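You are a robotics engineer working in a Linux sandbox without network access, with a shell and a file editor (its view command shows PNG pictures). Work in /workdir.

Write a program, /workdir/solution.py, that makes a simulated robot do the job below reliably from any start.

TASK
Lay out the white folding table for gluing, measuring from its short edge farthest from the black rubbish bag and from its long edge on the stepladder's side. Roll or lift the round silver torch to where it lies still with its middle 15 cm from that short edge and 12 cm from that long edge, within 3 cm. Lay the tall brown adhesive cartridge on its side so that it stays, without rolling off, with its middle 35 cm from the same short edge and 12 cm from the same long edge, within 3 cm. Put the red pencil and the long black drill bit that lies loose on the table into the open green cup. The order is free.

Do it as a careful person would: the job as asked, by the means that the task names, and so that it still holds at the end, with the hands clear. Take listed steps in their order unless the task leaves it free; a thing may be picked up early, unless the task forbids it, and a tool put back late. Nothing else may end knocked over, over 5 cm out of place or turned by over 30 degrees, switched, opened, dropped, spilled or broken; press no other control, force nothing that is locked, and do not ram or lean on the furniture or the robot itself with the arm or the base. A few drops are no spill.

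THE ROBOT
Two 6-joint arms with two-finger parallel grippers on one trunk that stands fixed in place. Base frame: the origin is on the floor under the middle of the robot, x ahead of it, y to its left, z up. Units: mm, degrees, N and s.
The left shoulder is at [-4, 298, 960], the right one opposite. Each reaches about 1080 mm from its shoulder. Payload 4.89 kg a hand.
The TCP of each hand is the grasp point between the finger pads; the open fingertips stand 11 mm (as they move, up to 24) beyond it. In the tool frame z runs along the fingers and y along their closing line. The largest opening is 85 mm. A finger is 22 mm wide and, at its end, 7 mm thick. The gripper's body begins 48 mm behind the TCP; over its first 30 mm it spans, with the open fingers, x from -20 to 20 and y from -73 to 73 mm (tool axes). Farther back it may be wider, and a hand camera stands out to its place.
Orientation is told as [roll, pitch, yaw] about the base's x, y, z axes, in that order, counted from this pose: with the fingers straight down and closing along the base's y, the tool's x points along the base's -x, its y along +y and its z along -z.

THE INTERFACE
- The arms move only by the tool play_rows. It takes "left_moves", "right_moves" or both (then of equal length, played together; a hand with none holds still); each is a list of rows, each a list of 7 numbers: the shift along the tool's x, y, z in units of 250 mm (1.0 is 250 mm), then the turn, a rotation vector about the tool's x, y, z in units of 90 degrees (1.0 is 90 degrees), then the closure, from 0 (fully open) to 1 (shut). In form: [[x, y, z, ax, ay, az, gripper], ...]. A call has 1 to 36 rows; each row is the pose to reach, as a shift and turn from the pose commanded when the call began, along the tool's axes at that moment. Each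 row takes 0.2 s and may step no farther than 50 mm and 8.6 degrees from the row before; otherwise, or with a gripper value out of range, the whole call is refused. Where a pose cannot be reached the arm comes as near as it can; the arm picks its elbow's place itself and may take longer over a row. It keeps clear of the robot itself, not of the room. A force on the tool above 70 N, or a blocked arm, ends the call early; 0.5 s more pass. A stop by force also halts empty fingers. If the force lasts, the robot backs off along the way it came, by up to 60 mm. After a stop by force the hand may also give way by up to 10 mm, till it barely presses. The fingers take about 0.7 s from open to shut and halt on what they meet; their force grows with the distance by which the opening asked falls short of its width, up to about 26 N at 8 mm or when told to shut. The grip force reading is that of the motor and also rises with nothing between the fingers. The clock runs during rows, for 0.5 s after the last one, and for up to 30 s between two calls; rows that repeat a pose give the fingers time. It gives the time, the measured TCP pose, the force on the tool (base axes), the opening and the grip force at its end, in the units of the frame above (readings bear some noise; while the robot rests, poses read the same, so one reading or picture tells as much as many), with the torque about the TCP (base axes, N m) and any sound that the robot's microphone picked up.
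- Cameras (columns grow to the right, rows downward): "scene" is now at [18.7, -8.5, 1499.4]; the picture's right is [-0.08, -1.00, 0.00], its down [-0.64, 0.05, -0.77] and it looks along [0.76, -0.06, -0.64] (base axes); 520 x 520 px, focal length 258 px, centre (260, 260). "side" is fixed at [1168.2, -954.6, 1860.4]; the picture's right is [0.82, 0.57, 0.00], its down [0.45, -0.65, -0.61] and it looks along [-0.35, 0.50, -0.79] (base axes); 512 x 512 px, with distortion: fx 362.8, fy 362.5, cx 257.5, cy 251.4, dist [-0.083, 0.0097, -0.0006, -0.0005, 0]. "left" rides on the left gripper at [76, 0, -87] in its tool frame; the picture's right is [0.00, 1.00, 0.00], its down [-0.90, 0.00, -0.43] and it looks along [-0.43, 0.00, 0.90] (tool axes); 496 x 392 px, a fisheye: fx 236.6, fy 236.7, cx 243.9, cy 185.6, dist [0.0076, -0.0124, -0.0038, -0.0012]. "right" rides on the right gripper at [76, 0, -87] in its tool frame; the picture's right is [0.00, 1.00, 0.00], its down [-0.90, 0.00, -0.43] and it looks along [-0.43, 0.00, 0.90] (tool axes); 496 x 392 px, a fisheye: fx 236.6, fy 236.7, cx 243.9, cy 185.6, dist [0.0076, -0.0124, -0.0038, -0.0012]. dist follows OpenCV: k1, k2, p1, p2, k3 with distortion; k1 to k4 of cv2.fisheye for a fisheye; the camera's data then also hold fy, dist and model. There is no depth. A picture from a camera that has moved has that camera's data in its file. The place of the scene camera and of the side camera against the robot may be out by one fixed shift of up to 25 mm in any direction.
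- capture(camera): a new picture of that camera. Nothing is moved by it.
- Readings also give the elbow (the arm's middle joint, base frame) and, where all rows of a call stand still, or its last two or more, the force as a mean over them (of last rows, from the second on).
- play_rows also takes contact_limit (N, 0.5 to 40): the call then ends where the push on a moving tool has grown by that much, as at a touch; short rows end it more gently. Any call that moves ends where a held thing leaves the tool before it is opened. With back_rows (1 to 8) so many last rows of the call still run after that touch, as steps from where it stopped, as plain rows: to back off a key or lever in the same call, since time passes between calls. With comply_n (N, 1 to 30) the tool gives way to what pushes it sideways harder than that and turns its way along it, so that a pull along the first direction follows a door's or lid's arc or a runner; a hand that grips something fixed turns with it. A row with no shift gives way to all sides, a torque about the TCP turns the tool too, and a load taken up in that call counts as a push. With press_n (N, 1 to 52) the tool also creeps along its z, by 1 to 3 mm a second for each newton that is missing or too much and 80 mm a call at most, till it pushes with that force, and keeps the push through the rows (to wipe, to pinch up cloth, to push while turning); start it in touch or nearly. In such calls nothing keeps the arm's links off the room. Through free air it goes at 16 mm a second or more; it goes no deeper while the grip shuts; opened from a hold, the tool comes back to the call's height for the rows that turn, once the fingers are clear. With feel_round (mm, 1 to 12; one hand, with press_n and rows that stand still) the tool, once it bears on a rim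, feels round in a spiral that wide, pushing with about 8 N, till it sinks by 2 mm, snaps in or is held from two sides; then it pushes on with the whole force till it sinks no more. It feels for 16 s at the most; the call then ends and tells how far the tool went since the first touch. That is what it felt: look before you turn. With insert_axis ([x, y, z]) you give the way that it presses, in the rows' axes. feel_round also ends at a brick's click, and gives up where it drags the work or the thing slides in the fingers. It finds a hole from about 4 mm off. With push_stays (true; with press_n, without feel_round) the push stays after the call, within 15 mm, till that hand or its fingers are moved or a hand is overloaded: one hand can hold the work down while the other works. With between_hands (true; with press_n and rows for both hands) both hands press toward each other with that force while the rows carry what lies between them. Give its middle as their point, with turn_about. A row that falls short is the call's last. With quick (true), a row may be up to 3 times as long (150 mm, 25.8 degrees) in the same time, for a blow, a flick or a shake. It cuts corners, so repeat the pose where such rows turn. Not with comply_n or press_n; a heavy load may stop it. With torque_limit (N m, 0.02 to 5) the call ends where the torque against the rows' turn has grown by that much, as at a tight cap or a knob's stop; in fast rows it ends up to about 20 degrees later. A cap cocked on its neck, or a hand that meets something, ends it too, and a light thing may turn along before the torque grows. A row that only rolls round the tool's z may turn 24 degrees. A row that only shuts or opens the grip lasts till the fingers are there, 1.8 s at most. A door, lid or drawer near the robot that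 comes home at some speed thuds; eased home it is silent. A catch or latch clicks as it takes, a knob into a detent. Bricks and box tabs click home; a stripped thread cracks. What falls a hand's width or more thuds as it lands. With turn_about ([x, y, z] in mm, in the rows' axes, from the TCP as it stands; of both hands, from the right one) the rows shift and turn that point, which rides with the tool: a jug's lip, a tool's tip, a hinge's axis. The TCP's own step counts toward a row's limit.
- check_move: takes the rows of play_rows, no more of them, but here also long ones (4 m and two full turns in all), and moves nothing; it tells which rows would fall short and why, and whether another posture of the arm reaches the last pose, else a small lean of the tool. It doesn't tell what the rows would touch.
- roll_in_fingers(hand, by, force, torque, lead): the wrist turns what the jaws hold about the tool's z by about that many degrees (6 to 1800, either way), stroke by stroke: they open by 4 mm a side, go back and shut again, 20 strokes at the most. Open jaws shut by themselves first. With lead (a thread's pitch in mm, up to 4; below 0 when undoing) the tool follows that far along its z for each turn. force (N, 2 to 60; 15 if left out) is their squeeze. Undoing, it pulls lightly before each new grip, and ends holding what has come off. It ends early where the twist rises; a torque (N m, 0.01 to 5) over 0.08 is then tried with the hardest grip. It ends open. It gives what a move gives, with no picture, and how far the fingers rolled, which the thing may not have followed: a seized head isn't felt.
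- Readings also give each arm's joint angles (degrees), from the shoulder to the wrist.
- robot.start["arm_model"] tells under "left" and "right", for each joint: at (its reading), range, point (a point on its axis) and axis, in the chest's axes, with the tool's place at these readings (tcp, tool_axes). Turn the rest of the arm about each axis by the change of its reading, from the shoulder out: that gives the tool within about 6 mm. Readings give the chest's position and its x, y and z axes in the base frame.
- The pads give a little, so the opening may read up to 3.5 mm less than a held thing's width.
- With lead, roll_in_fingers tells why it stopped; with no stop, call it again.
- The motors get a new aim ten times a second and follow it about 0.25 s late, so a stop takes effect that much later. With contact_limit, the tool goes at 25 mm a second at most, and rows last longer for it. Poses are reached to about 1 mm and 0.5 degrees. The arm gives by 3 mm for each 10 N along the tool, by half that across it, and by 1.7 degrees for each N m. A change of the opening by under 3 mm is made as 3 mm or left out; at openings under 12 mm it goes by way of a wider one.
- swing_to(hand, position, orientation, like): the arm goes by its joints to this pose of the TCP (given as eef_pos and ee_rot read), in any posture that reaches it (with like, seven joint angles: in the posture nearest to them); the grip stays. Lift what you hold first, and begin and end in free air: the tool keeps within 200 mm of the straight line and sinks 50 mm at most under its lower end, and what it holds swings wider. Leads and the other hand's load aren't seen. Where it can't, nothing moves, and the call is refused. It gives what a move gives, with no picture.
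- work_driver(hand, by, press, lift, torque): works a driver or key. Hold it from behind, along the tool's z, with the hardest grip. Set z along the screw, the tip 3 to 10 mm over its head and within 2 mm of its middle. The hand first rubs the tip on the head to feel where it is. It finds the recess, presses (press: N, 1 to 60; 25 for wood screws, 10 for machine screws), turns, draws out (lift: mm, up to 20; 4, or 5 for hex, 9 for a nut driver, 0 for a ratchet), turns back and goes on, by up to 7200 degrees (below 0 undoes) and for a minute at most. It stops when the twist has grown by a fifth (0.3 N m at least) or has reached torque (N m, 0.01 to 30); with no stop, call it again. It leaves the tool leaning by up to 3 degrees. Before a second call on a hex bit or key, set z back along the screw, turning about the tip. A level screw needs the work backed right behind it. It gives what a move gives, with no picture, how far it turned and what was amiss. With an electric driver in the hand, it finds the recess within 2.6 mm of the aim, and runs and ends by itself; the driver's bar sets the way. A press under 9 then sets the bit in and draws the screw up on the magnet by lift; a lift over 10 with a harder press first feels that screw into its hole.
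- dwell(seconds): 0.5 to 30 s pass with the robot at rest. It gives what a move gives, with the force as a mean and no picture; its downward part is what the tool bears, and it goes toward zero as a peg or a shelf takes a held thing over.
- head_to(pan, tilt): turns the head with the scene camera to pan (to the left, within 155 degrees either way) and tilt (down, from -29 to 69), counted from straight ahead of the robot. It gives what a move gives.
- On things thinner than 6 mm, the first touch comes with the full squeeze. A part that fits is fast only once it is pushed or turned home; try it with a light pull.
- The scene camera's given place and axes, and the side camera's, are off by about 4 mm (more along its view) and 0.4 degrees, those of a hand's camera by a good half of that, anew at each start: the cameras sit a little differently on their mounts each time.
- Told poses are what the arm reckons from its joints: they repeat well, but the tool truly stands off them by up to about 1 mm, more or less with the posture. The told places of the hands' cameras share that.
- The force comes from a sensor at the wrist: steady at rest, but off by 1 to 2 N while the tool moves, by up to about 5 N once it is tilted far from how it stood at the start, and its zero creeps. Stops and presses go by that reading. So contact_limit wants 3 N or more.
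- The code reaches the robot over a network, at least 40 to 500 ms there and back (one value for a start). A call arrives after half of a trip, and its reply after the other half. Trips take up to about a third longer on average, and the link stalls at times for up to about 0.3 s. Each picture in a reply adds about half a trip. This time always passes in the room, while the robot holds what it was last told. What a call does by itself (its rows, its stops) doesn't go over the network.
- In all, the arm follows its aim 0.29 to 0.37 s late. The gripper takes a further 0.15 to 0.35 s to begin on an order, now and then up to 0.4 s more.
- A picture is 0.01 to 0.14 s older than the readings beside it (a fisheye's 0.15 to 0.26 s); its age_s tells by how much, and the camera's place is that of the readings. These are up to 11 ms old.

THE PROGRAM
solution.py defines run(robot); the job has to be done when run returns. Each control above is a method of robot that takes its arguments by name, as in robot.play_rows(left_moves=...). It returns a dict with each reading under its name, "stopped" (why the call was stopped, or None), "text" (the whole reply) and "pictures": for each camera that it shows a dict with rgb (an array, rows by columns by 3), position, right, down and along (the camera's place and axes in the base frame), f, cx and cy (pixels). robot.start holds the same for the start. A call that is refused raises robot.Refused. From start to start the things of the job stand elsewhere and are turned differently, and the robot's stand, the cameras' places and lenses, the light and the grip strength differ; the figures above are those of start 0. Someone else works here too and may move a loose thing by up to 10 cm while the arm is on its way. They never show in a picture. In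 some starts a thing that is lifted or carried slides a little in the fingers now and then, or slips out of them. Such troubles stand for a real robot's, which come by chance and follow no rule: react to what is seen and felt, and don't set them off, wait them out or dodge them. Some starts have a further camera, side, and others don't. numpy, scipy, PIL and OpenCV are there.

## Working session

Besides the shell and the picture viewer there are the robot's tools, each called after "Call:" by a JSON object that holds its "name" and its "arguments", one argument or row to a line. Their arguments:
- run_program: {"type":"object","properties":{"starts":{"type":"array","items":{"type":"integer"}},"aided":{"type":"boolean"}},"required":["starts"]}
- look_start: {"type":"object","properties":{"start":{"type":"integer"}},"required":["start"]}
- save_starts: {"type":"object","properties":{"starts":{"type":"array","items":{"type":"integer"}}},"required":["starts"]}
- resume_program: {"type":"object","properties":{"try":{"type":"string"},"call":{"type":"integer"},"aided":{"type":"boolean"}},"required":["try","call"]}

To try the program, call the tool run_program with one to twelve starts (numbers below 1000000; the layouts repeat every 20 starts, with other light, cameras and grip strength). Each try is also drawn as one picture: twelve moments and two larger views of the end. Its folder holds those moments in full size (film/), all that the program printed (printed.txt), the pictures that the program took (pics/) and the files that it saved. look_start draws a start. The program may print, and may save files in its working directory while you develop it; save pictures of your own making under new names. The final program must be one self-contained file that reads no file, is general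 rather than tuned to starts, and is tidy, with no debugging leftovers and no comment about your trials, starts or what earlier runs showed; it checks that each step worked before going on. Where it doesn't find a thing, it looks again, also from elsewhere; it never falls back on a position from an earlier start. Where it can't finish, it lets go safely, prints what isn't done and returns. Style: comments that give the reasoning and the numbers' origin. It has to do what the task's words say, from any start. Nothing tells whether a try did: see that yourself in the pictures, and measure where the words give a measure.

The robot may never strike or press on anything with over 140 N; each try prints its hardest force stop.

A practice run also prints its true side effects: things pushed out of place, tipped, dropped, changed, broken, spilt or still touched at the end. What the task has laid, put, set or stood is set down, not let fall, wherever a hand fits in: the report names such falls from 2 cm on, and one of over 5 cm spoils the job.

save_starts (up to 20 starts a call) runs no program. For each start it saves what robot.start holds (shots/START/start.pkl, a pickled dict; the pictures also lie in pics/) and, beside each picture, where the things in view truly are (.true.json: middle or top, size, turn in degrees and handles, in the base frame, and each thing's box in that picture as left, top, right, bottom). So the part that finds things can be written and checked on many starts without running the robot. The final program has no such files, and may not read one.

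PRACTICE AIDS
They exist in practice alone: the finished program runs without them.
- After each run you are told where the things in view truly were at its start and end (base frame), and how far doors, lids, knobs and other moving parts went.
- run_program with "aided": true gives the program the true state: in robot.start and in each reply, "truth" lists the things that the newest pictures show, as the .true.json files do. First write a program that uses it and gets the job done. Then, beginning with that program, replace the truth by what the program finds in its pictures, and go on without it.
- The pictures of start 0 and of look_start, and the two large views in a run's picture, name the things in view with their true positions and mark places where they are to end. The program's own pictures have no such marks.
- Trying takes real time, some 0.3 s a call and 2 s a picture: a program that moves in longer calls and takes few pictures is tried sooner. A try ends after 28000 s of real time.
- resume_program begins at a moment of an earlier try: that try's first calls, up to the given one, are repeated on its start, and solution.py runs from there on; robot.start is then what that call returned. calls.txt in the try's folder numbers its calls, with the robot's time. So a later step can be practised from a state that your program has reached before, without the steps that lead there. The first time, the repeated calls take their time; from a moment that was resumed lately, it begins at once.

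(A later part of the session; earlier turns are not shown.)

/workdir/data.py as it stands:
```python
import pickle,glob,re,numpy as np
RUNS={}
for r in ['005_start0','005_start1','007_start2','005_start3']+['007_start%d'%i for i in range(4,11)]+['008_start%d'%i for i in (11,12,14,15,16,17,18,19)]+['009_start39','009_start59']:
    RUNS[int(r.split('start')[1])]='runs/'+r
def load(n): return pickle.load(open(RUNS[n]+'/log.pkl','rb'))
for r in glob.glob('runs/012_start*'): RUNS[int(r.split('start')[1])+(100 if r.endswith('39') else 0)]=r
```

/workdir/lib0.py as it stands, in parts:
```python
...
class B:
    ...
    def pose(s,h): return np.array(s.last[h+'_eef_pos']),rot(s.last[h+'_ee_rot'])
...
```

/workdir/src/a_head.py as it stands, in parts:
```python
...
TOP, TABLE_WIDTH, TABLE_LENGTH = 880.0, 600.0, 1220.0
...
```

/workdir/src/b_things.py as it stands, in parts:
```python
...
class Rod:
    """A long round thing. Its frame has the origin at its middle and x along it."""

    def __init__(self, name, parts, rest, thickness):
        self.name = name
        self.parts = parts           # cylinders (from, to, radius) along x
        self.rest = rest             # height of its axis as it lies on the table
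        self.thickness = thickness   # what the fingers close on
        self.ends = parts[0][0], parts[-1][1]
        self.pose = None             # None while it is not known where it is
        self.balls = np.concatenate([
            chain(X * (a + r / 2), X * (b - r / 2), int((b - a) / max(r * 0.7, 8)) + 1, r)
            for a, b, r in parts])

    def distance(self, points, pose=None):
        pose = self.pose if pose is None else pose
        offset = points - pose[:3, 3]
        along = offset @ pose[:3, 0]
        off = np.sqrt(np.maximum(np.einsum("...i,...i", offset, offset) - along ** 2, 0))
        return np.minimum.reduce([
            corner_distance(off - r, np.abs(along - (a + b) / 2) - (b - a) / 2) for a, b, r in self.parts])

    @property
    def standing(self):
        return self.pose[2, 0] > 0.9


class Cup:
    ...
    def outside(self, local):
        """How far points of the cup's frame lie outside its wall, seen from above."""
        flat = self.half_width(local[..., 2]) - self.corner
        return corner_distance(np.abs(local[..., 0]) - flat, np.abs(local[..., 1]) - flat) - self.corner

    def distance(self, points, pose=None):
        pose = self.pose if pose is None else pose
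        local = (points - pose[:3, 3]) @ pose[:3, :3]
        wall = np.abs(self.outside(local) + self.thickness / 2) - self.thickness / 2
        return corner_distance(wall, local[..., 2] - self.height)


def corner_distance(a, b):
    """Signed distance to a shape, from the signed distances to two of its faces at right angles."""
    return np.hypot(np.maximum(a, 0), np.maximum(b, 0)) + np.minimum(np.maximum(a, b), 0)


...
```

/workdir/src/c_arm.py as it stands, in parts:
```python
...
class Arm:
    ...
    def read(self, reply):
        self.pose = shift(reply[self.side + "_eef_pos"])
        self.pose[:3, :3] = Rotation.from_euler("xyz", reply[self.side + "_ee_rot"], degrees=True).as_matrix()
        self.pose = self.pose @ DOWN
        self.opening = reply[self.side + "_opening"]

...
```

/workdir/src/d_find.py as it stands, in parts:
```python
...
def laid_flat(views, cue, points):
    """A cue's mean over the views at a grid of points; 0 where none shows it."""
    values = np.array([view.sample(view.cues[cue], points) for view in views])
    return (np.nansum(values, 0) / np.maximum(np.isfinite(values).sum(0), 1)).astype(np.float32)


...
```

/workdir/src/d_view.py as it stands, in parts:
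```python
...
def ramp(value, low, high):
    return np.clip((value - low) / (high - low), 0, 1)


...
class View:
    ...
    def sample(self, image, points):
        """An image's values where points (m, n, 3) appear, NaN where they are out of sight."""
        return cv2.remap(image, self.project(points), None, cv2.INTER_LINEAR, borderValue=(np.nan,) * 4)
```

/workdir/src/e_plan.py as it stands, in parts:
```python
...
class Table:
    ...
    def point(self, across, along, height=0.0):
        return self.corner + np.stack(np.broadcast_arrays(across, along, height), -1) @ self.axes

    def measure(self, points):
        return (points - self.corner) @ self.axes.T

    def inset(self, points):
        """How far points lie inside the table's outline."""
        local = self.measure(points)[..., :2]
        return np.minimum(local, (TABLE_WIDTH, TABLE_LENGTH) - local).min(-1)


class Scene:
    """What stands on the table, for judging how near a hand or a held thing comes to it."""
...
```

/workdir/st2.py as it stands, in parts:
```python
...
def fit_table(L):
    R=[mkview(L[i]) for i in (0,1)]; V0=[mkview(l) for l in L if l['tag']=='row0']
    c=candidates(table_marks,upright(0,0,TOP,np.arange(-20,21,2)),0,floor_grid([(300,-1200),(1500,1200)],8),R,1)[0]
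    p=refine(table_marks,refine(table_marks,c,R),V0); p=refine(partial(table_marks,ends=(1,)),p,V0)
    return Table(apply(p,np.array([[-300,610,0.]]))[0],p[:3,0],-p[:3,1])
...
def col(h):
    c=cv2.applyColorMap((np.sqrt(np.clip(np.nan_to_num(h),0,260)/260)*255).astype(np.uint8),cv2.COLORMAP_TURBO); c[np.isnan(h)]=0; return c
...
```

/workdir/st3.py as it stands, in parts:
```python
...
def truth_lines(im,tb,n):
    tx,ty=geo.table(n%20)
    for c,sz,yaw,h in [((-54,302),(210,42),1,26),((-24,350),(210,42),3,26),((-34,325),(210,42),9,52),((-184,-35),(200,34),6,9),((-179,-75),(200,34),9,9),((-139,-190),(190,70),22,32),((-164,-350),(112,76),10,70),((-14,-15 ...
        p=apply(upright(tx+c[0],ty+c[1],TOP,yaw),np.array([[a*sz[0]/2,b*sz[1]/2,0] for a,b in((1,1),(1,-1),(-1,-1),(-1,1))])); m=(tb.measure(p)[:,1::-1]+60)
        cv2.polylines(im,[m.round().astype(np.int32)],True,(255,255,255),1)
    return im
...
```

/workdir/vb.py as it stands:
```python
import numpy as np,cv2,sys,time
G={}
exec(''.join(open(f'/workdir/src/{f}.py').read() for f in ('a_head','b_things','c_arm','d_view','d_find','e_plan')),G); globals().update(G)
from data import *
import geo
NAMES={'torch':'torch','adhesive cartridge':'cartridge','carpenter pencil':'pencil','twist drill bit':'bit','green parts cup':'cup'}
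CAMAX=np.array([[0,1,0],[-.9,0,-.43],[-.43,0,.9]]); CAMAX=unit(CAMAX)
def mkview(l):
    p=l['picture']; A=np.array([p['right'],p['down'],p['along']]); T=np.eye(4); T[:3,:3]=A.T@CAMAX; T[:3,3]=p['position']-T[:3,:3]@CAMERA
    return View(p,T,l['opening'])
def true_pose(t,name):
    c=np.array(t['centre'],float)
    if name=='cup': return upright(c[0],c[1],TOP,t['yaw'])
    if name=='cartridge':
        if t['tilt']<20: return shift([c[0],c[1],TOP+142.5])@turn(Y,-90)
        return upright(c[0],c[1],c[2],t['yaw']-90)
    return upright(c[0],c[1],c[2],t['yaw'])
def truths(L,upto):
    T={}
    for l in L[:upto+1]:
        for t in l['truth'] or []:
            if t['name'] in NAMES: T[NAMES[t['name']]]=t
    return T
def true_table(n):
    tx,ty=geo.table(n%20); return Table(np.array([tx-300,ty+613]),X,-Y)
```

View /workdir/v/a.png

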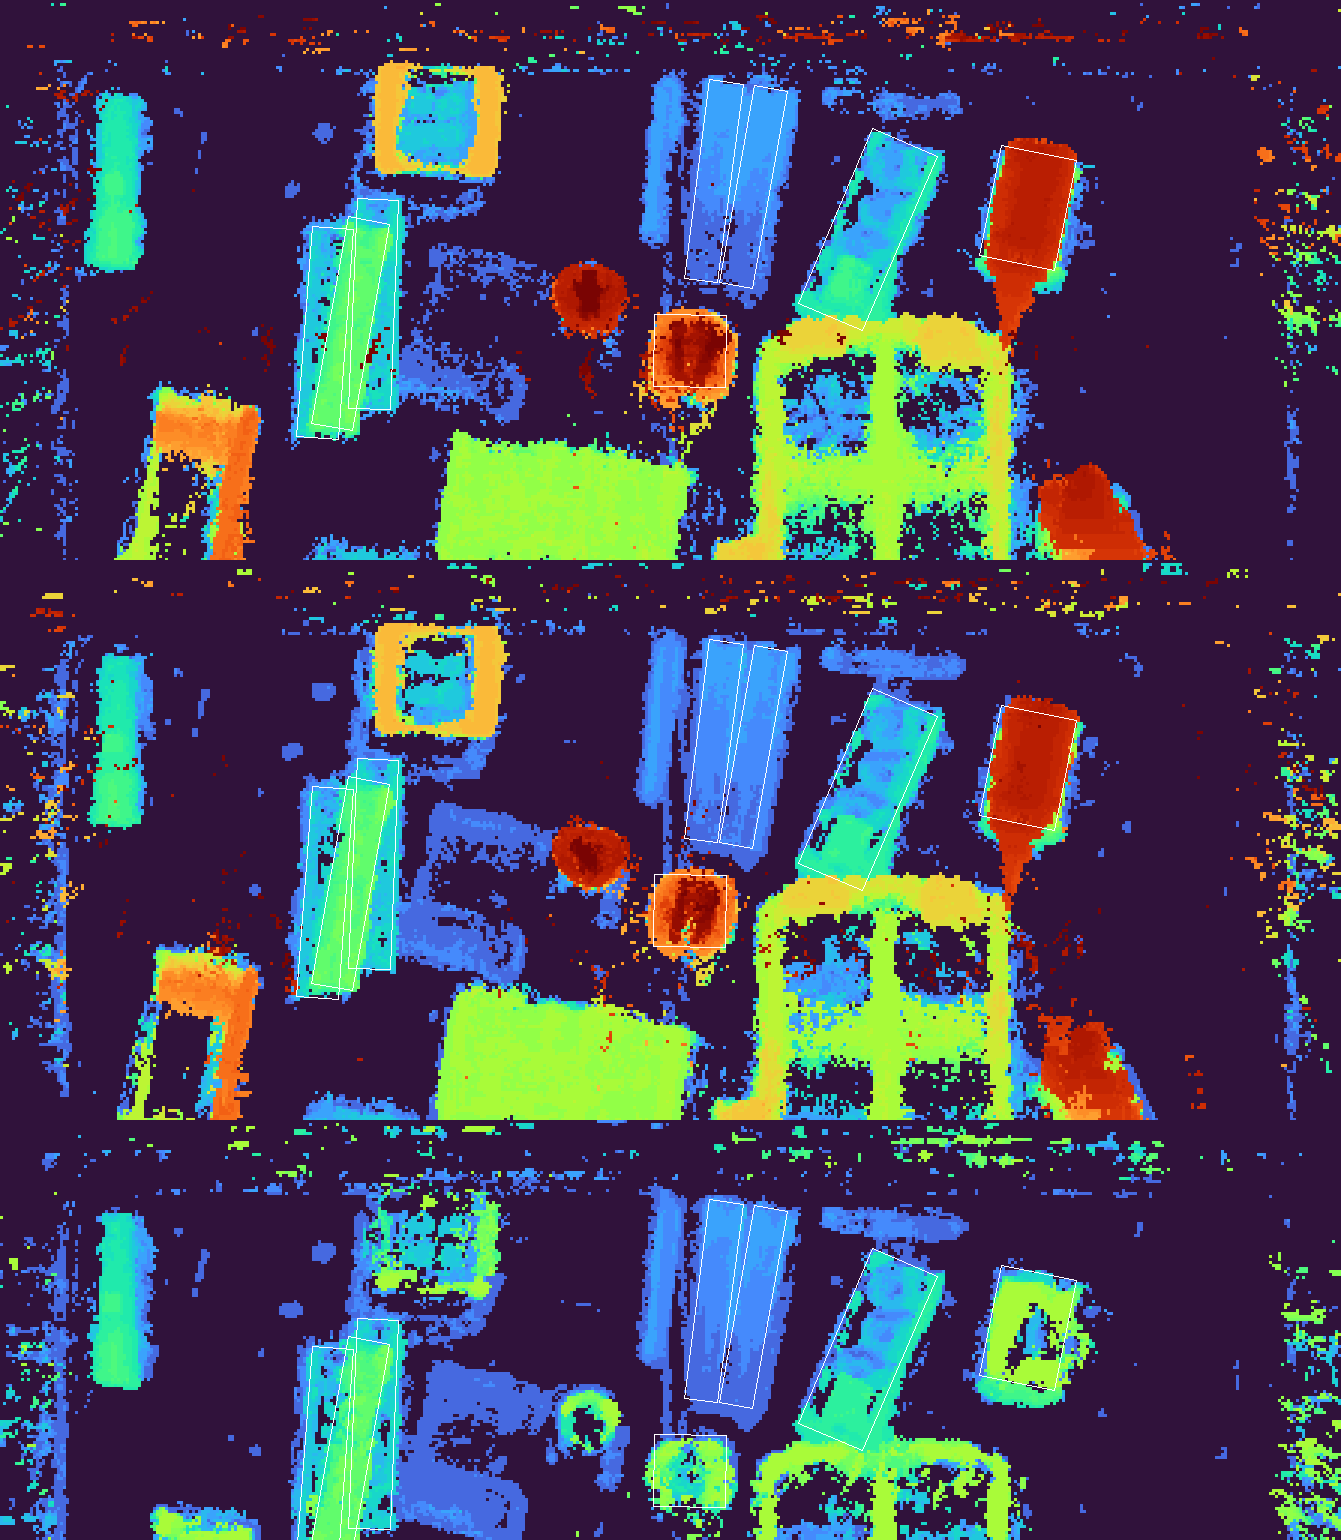

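```bash
cd /workdir; cat > src/e_clutter.py <<'E'
# ---------------------------------------------------------------------------------- the clutter

def stereo_heights(table, first, second):
    """How high the surface is that the first view shows at each place, by matching it with the second.

    Both views are laid flat onto the table. There a point at height h lies baseline * h / (eye - h)
    apart in the two, along the table. Returns a function that looks the result up for points of one height.
    """
    cell, eye, other = 1.5, table.measure(first.eye), table.measure(second.eye)
    way, baseline = np.sign(other[1] - eye[1]), abs(other[1] - eye[1])
    shifts = 16 * int(baseline * 2.1 / cell / 16 + 1.5)   # up to two thirds of the eye's height
    start = np.array([-60, -480 - shifts * cell])
    across, along = np.meshgrid(np.arange(start[0], 840, cell), np.arange(start[1], 520, cell), indexing="ij")
    flat = [view.sample(view.rgb, table.point(across, eye[1] + way * along)) for view in (first, second)]
    matcher = cv2.StereoSGBM_create(-8, shifts, 3, P1=120, P2=1000, disp12MaxDiff=1, preFilterCap=31, uniquenessRatio=8,
                                    speckleWindowSize=40, speckleRange=2, mode=cv2.STEREO_SGBM_MODE_SGBM_3WAY)
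    apart = matcher.compute(*(np.clip(np.nan_to_num(image) * 230, 0, 255).astype(np.uint8) for image in flat)) / 16
    palest = flat[0].min(-1)
    heights = np.where((apart > -8) & np.isfinite(palest), eye[2] * apart / (baseline / cell + apart), np.nan)
    # Bare table has nothing to match, but is known by being plain and white.
    smooth = cv2.GaussianBlur(np.nan_to_num(palest), None, 1.2)
    detail = cv2.dilate(np.abs(smooth - cv2.GaussianBlur(smooth, None, 3)), np.ones((3, 3)))
    heights[(detail < 0.008) & (palest > 0.62) & (flat[0].max(-1) - palest < 0.08)] = 0
    heights = heights.astype(np.float32)

    def look_up(across, along, height):
        spread = eye[2] / (eye[2] - height)
        rows, columns = (across - eye[0]) * spread + eye[0] - start[0], (along - eye[1]) * spread * way - start[1]
        return cv2.remap(heights, np.float32(columns / cell), np.float32(rows / cell), cv2.INTER_NEAREST, borderValue=np.nan)
    return look_up


def clutter_heights(scene, rows):
    """A height map of all on the table that is not part of the job, from rows of views along it.

    Each pair of neighbouring views votes on each point in space: it shows a surface there, or it
    sees past it. A place is as high as the highest point that the votes find to be a surface.
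    """
    table = scene.table
    across, along = np.meshgrid(*(np.arange(-scene.BORDER, size + scene.BORDER + 1, scene.CELL)
                                  for size in (TABLE_WIDTH, TABLE_LENGTH)), indexing="ij")
    levels = np.r_[np.arange(12, 60, 4), np.arange(60, 272, 8)]   # below 12 mm, print can't be told from things
    surface, past = np.zeros((2, len(levels), *across.shape), np.uint8)
    for row in rows:
        for first, second in [*zip(row, row[1:]), *zip(row[2:], row)]:
            look_up = stereo_heights(table, first, second)
            for i, level in enumerate(levels):
                above = (look_up(across, along, level) - level) / (3 + level / 20)
                surface[i] += np.abs(above) <= 1
                past[i] += above < -1
    points = table.point(across, along, levels[:, None, None])
    solid = (surface >= 3) & (surface > past / 2) & (table.inset(points[0]) > 6)
    # Matching smears things out by up to 12 mm; that much round the job's own things is left out.
    for thing in scene.things.values():
        if thing.pose is not None:
            solid[solid] = thing.bulk_distance(points[solid]) > 12
    heights = ndimage.median_filter((solid * levels[:, None, None]).max(0), 3)
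    # Clear plastic shows only at its rims and leaves holes between them.
    heights = ndimage.grey_closing(heights, 5)
    # Thin wood is too low for the matching, but shows by its colour.
    wood = laid_flat([view for row in rows for view in row], "wood", table.point(across, along, 5)) > 0.2
    return np.maximum(heights, 10 * ndimage.binary_opening(wood, np.ones((4, 4))))


E
python - <<'E'
s=open('/workdir/src/b_things.py').read()
s=s.replace('''    @property
    def standing''','''    bulk_distance = distance

    @property
    def standing''')
s=s.replace('''        return corner_distance(wall, local[..., 2] - self.height)
''','''        return corner_distance(wall, local[..., 2] - self.height)

    def bulk_distance(self, points):
        """Like `distance`, but as if it were solid."""
        local = (points - self.pose[:3, 3]) @ self.pose[:3, :3]
        return corner_distance(self.outside(local), local[..., 2] - self.height)
''')
open('/workdir/src/b_things.py','w').write(s)
s=open('/workdir/vb.py').read().replace("'e_plan'","'e_clutter','e_plan'"); open('/workdir/vb.py','w').write(s)
E
cat > st4.py <<'E'
from vb import *
from st2 import fit_table,col
from st3 import truth_lines
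import itertools,pickle
def build(n):
    L=load(n); sc=Scene(); sc.table=fit_table(L); T=truths(L,len(L))
    for k,t in T.items(): sc.things[k].pose=true_pose(t,k)
    rows=[[mkview(l) for l in g] for k,g in itertools.groupby([l for l in L if l['tag'].startswith('row')],lambda l:(l['tag'],l['camera']))]
    rows=[r for r in rows if abs(r[0].eye[2]-TOP-400)<20]
    return sc,rows
if __name__=='__main__':
  for n in map(int,sys.argv[1:]):
    sc,rows=build(n); t=time.time(); H=clutter_heights(sc,rows); print(n,time.time()-t)
    pickle.dump((sc.table.corner,sc.table.axes,H),open(f'/tmp/H{n}.pkl','wb'))
    im=cv2.resize(col(H.astype(np.float32)),None,fx=4,fy=4,interpolation=cv2.INTER_NEAREST)[2:,2:].copy()
    cv2.imwrite(f'/tmp/h{n}.png',truth_lines(im,sc.table,n)[40:580,40:1300])
E
(python st4.py 20 24 29 & python st4.py 33 34 139; wait); python -c "
import cv2,numpy as np
I=[cv2.resize(cv2.imread(f'/tmp/h{n}.png'),None,fx=.72,fy=.72,interpolation=cv2.INTER_AREA) for n in (20,24,29,33,34,139)]
cv2.imwrite('v/a.png',np.vstack([np.hstack(I[i:i+2]) for i in (0,2,4)]))"
```

```text
20 20.472830533981323
24 19.697629690170288
29 19.97236657142639
33 22.29600167274475
34 20.416953802108765
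139 20.210633993148804
```

View /workdir/v/a.png

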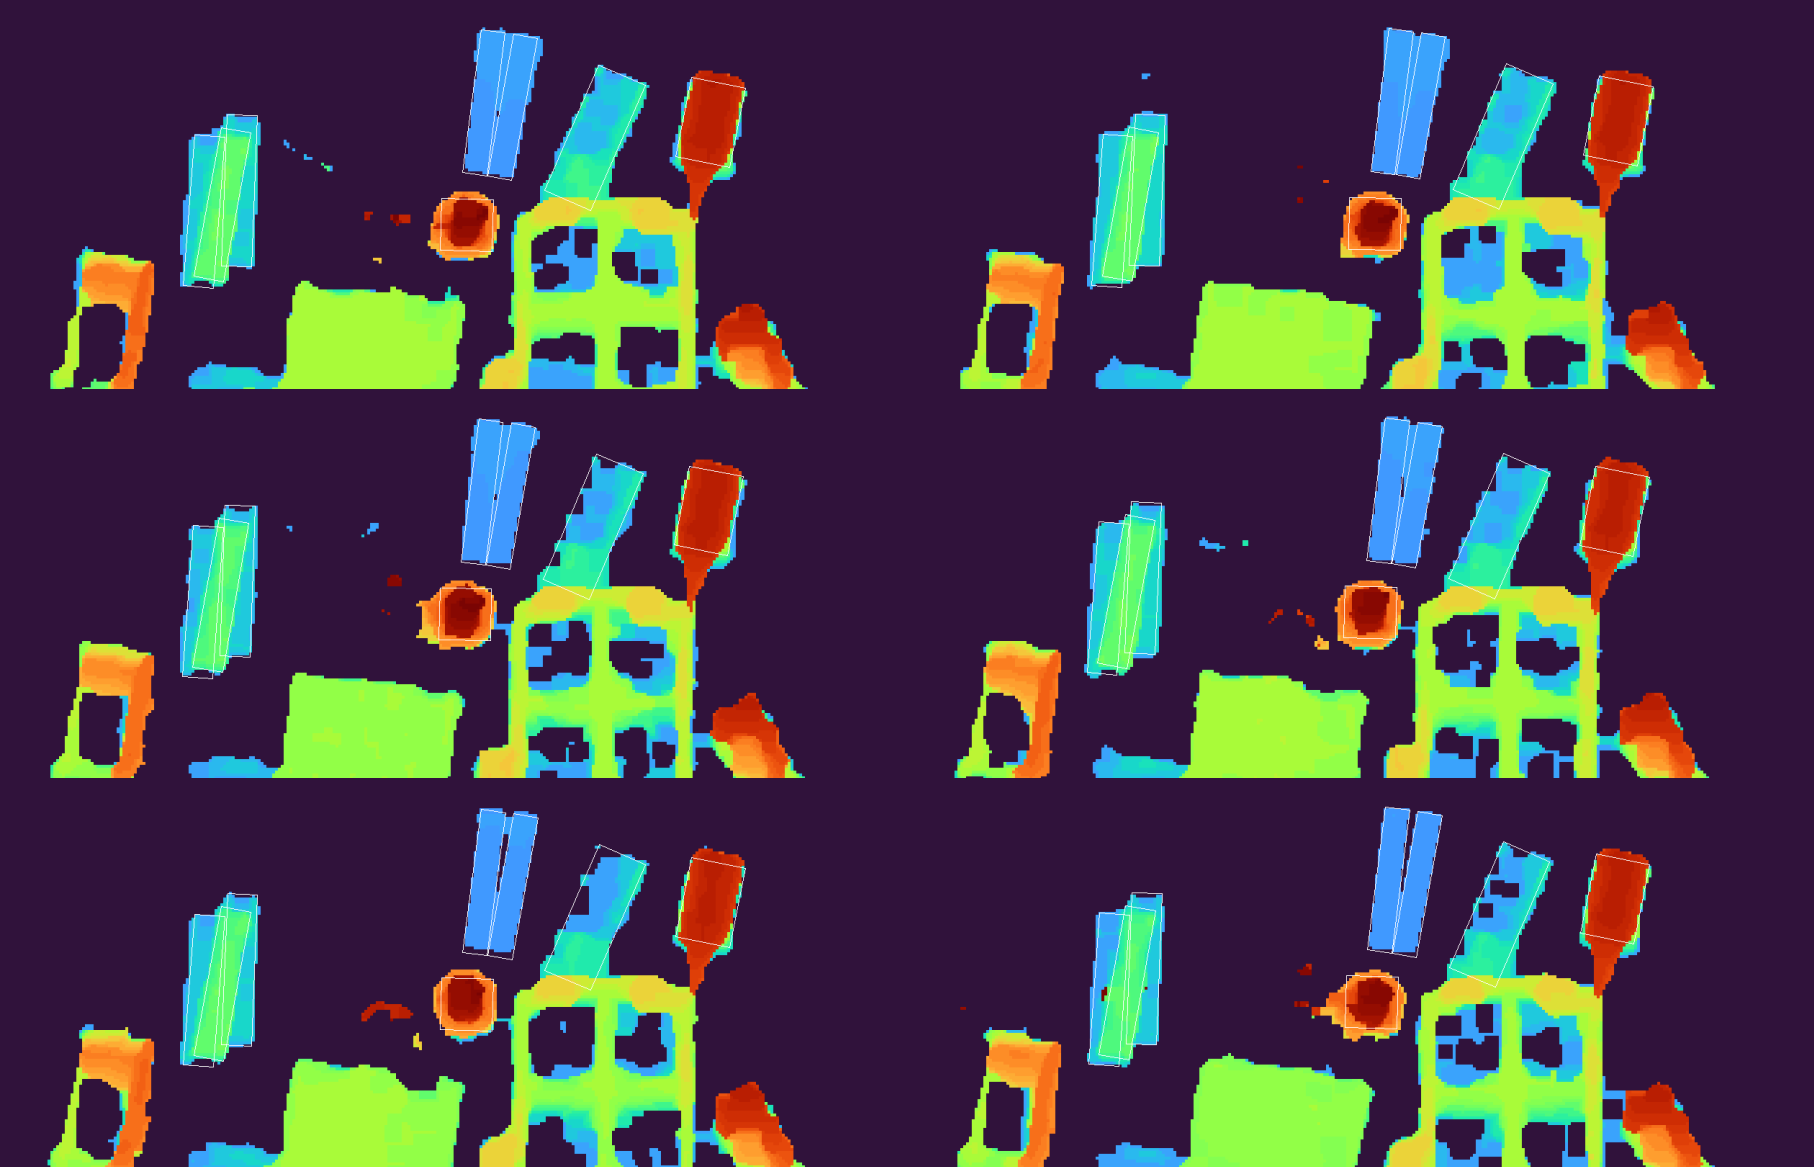

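```bash
cd /workdir; python - <<'E'
s=open('src/e_clutter.py').read()
s=s.replace("heights[(detail < 0.008) & (palest > 0.62) & (flat[0].max(-1) - palest < 0.08)] = 0","""white = (palest > 0.62) & (flat[0].max(-1) - palest < 0.08)
    heights[white & (detail < 0.002 + 1.5 * np.median(detail[white]))] = 0""")
a=s.index("    solid = (surface >= 3)")
s=s[:a]+'''    solid = (surface >= 3) & (surface > past / np.where(levels < 60, 3, 2)[:, None, None]) & (table.inset(points[0]) > 6)
    # Matching smears things out by up to 12 mm, and more near the camera; that goes with the job's own things.
    for thing in scene.things.values():
        if thing.pose is not None:
            solid[solid] = thing.bulk_distance(points[solid]) > ramp(points[solid][:, 2] - TOP, 150, 250) * 18 + 12
    heights = ndimage.median_filter((solid * levels[:, None, None]).max(0), 3)
    patches, _ = ndimage.label(heights)
    heights[np.bincount(patches.ravel())[patches] < 30] = 0   # specks of under 5 square cm are false matches
    # Clear plastic shows only at its rims and contents, so gaps are closed and low things taken as 28 mm high.
    heights = np.maximum(ndimage.grey_opening(heights, 3), 28 * ndimage.binary_closing(heights > 14, np.ones((9, 9))))
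    # Thin wood is too low for the matching, but shows by its colour.
    wood = laid_flat([view for row in rows for view in row], "wood", table.point(across, along, 5)) > 0.2
    return np.maximum(heights, 10 * ndimage.binary_opening(wood, np.ones((4, 4))))


'''
open('src/e_clutter.py','w').write(s)
E
cat > mh.py <<'E'
import cv2,numpy as np,sys
I=[cv2.resize(cv2.imread(f'/tmp/h{n}.png')[:420,100:1140],None,fx=.8,fy=.8,interpolation=cv2.INTER_AREA) for n in sys.argv[1:]]
cv2.imwrite('v/a.png',np.vstack([np.hstack(I[i:i+2]) for i in range(0,len(I)-1,2)]))
E
(python st4.py 20 24 29 & python st4.py 33 34 139; wait) >/dev/null; python mh.py 20 24 29 33 34 139
```

```text
(no output)
```

View /workdir/v/a.png

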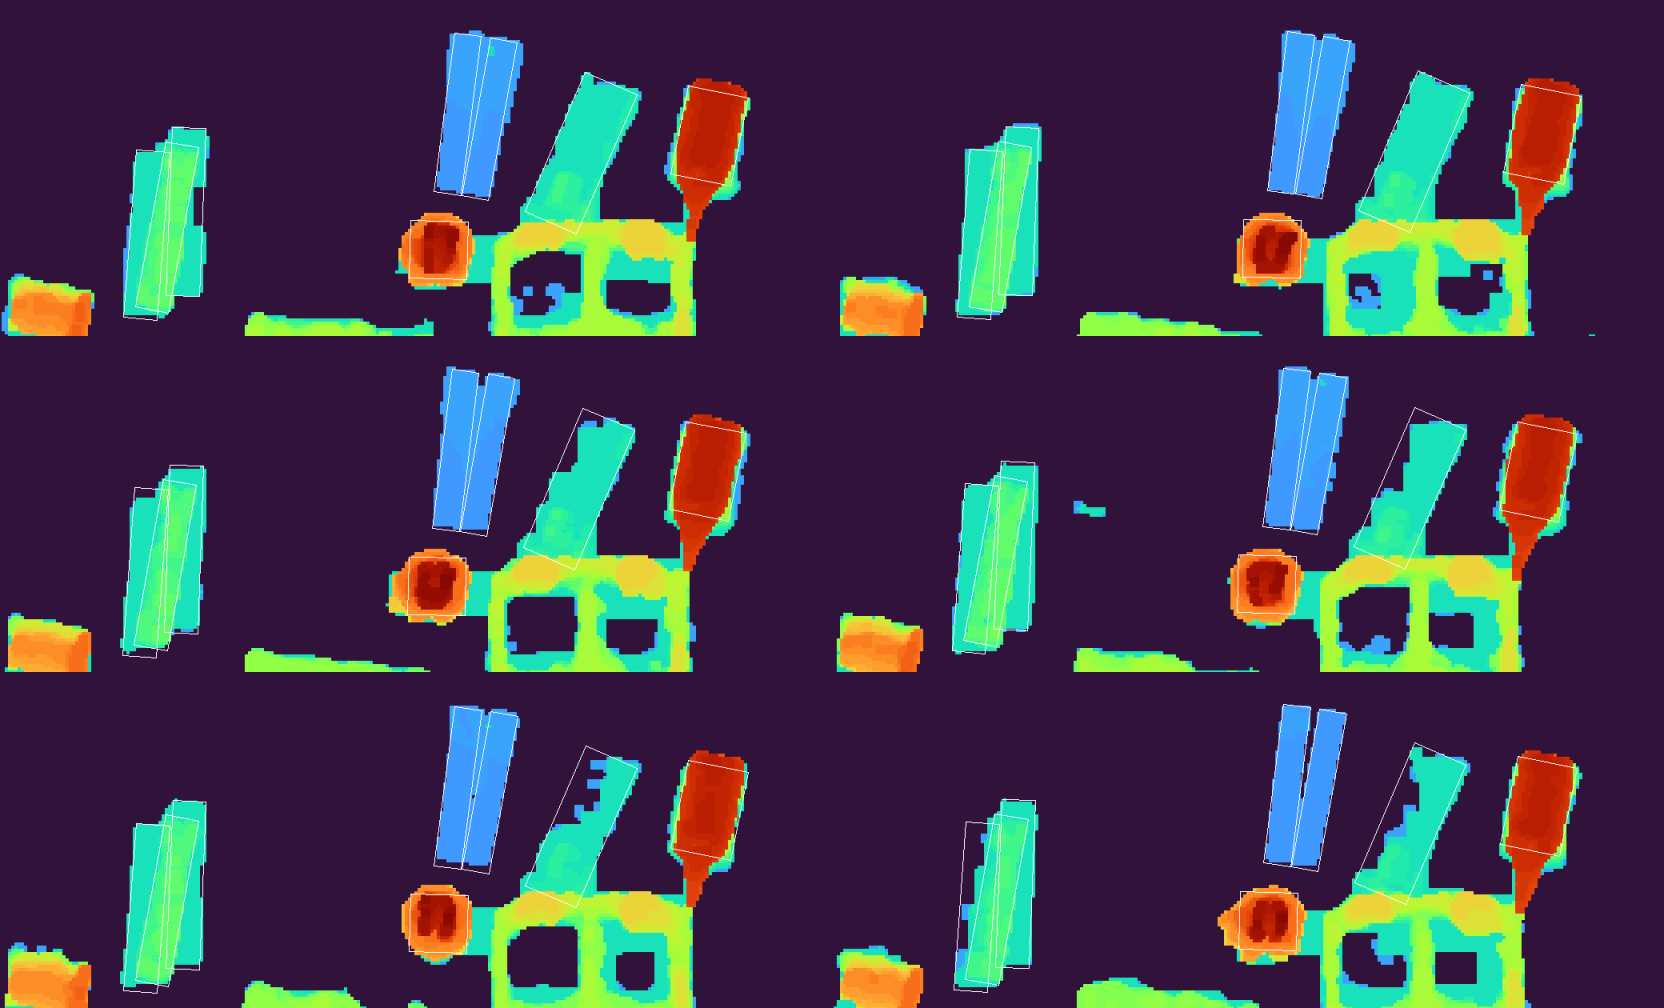

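```bash
cd /workdir; ls; wc -l src/*.py; cat b.sh; cat src/a_head.py src/b_things.py
```

```text
agg.py
b.sh
data.py
dbg.py
draw.py
exp.py
fake.py
feas.py
fs.sh
geo.py
gp.py
gp2.py
lg.py
lib0.py
mh.py
ml.py
mont.py
pics
pm.py
runs
shots
solution.py
src
st1.py
st2.py
st3.py
st4.py
start0
summ.py
t.py
v
vb.py
vt1.py
vt2.py
vt3.py
   95 src/a_head.py
   89 src/b_things.py
  162 src/c_arm.py
  148 src/d_find.py
   65 src/d_view.py
   67 src/e_clutter.py
  328 src/e_plan.py
  234 src/f_job.py
  110 src/z_aided.py
 1298 total
#!/bin/sh
cd /workdir; cat src/a_head.py src/b_things.py src/c_arm.py src/e_plan.py src/f_job.py src/z_aided.py > solution.py
"""Lay out the folding table for gluing.

The hand cameras survey the table: its edges, the five things of the job and a height map of
everything else. Then each thing is gripped, carried and set down along a path that is checked
against that picture of the table, with a new look before every grip and after every release.
All lengths are in mm, angles in degrees, forces in N; poses are 4 x 4 matrices in the base frame.
"""
import itertools
from collections import namedtuple
from functools import cache, partial

import cv2
import numpy as np
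from scipy import ndimage
from scipy.spatial.transform import Rotation

# The table, as measured: height of its top over the floor, width and length.
TOP, TABLE_WIDTH, TABLE_LENGTH = 880.0, 600.0, 1220.0
# Goals from the task: (from the long edge, from the short edge), each good within 30 mm.
GOALS = {"torch": (120.0, 150.0), "cartridge": (120.0, 350.0)}
GOAL_AIM = 16.0      # how far off the goal a thing may be planned, to find room for it
GOAL_CHECK = 24.0    # how far off it may be seen at the end: the rest of the 30 mm is for the camera
CUP_SHIFT, CUP_TURN = 40.0, 20.0   # the cup may end 50 mm and 30 degrees off; the rest is margin
CROWDED = 60.0       # the cost of a plan that comes within about 6 mm of something
X, Y, Z = np.eye(3)


class Setback(Exception):
    """A step did not go as planned; the table is looked at again and the step tried anew."""


# ---------------------------------------------------------------------------------- geometry

def unit(v):
    return v / np.maximum(np.linalg.norm(v, axis=-1, keepdims=True), 1e-9)


def shift(by):
    """Pose(s) that only shift."""
    by = np.asarray(by, float)
    out = np.tile(np.eye(4), by.shape[:-1] + (1, 1))
    out[..., :3, 3] = by
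    return out


def turn(axis, degrees):
    """Pose(s) that only turn about one axis through the origin."""
    angle = np.radians(np.asarray(degrees, float))[..., None, None]
    k = np.zeros((4, 4))
    k[:3, :3] = np.cross(np.eye(3), axis)
    return np.eye(4) + np.sin(angle) * k + (1 - np.cos(angle)) * (k @ k)


def apply(poses, points):
    """Points (n, 3) carried along by pose(s): (..., n, 3)."""
    return points @ np.swapaxes(poses[..., :3, :3], -1, -2) + poses[..., None, :3, 3]


def upright(x, y, z, yaw):
    """Pose(s) at a place, turned about the vertical only."""
    x, y, z, yaw = np.broadcast_arrays(x, y, z, yaw)
    return shift(np.stack([x, y, z], -1)) @ turn(Z, yaw)


def yaw_of(poses):
    return np.degrees(np.arctan2(poses[..., 1, 0], poses[..., 0, 0]))


def wrap(degrees, period=360.0):
    return (degrees + period / 2) % period - period / 2


def grid(*axes):
    """Every combination of the given values, one flat array for each axis."""
    return [a.ravel() for a in np.meshgrid(*axes, indexing="ij")]


def gap(a, b):
    """Distance and angle between two poses."""
    angle = Rotation.from_matrix(a[:3, :3].T @ b[:3, :3]).magnitude()
    return np.linalg.norm(a[:3, 3] - b[:3, 3]), np.degrees(angle)


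def chain(a, b, count, radius):
    """Balls (x, y, z, radius) along a line. Hands and held things are checked as such balls."""
    return np.c_[np.linspace(a, b, count), np.full(count, radius)]


def carry_balls(poses, balls):
    centres = apply(poses, balls[:, :3])
    return np.concatenate([centres, np.broadcast_to(balls[:, 3:], centres.shape[:-1] + (1,))], -1)


DOWN = turn(Y, 180.0)   # the tool's axes with the fingers straight down, as the interface gives them

# ---------------------------------------------------------------------------------- the things

class Rod:
    """A long round thing. Its frame has the origin at its middle and x along it."""

    def __init__(self, name, parts, rest, thickness):
        self.name = name
        self.parts = parts           # cylinders (from, to, radius) along x
        self.rest = rest             # height of its axis as it lies on the table
        self.thickness = thickness   # what the fingers close on
        self.ends = parts[0][0], parts[-1][1]
        self.pose = None             # None while it is not known where it is
        self.balls = np.concatenate([
            chain(X * (a + r / 2), X * (b - r / 2), int((b - a) / max(r * 0.7, 8)) + 1, r)
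            for a, b, r in parts])

    def distance(self, points, pose=None):
        pose = self.pose if pose is None else pose
        offset = points - pose[:3, 3]
        along = offset @ pose[:3, 0]
        off = np.sqrt(np.maximum(np.einsum("...i,...i", offset, offset) - along ** 2, 0))
        return np.minimum.reduce([
            corner_distance(off - r, np.abs(along - (a + b) / 2) - (b - a) / 2) for a, b, r in self.parts])

    bulk_distance = distance

    @property
    def standing(self):
        return self.pose[2, 0] > 0.9


class Cup:
    """The open square cup. Its frame has the origin under its middle, on the table."""
    name = "cup"
    height, foot, rim, corner, thickness, floor = 110.0, 45.0, 52.5, 10.0, 3.0, 4.0   # as measured

    def __init__(self):
        self.pose = None
        self.balls = np.concatenate([
            np.c_[self.outline(z, 5)[0] - 6 * self.outline(z, 5)[1], np.full(24, 6.0)]
            for z in (6, 25, 45, 75, 104)])

    @classmethod
    def half_width(cls, z):
        return cls.foot + (cls.rim - cls.foot) * np.clip(z / cls.height, 0, 1)

    @classmethod
    @cache
    def outline(cls, z, per_side):
        """Points round the wall's outside at a height, and the outward direction at each."""
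        half = cls.half_width(z)
        flat, bulge = half - cls.corner, half - cls.corner * (1 - np.sqrt(0.5))
        points = np.array([(half, t, z) for t in np.linspace(-flat, flat, per_side)] + [(bulge, bulge, z)])
        normals = np.array([X] * per_side + [unit(X + Y)])
        sides = turn(Z, [0, 90, 180, 270])
        return apply(sides, points).reshape(-1, 3), apply(sides, normals).reshape(-1, 3)

    def outside(self, local):
        """How far points of the cup's frame lie outside its wall, seen from above."""
        flat = self.half_width(local[..., 2]) - self.corner
        return corner_distance(np.abs(local[..., 0]) - flat, np.abs(local[..., 1]) - flat) - self.corner

    def distance(self, points, pose=None):
        pose = self.pose if pose is None else pose
        local = (points - pose[:3, 3]) @ pose[:3, :3]
        wall = np.abs(self.outside(local) + self.thickness / 2) - self.thickness / 2
        return corner_distance(wall, local[..., 2] - self.height)

    def bulk_distance(self, points):
        """Like `distance`, but as if it were solid."""
        local = (points - self.pose[:3, 3]) @ self.pose[:3, :3]
        return corner_distance(self.outside(local), local[..., 2] - self.height)


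def corner_distance(a, b):
    """Signed distance to a shape, from the signed distances to two of its faces at right angles."""
    return np.hypot(np.maximum(a, 0), np.maximum(b, 0)) + np.minimum(np.maximum(a, b), 0)


def make_things():
    """The five things, with sizes measured from close pictures. x points to head, nozzle or point."""
    return {thing.name: thing for thing in (
        Rod("torch", [(-83.5, 35, 15), (35, 55, 19), (55, 83.5, 22)], rest=19.0, thickness=29.5),
        Rod("cartridge", [(-142.5, 77, 24), (77, 142.5, 6)], rest=23.5, thickness=46.5),
        Rod("pencil", [(-72.5, 72.5, 7), (72.5, 88, 4)], rest=3.5, thickness=14.0),
        Rod("bit", [(-60, 60, 4)], rest=4.0, thickness=8.0),
        Cup())}
```

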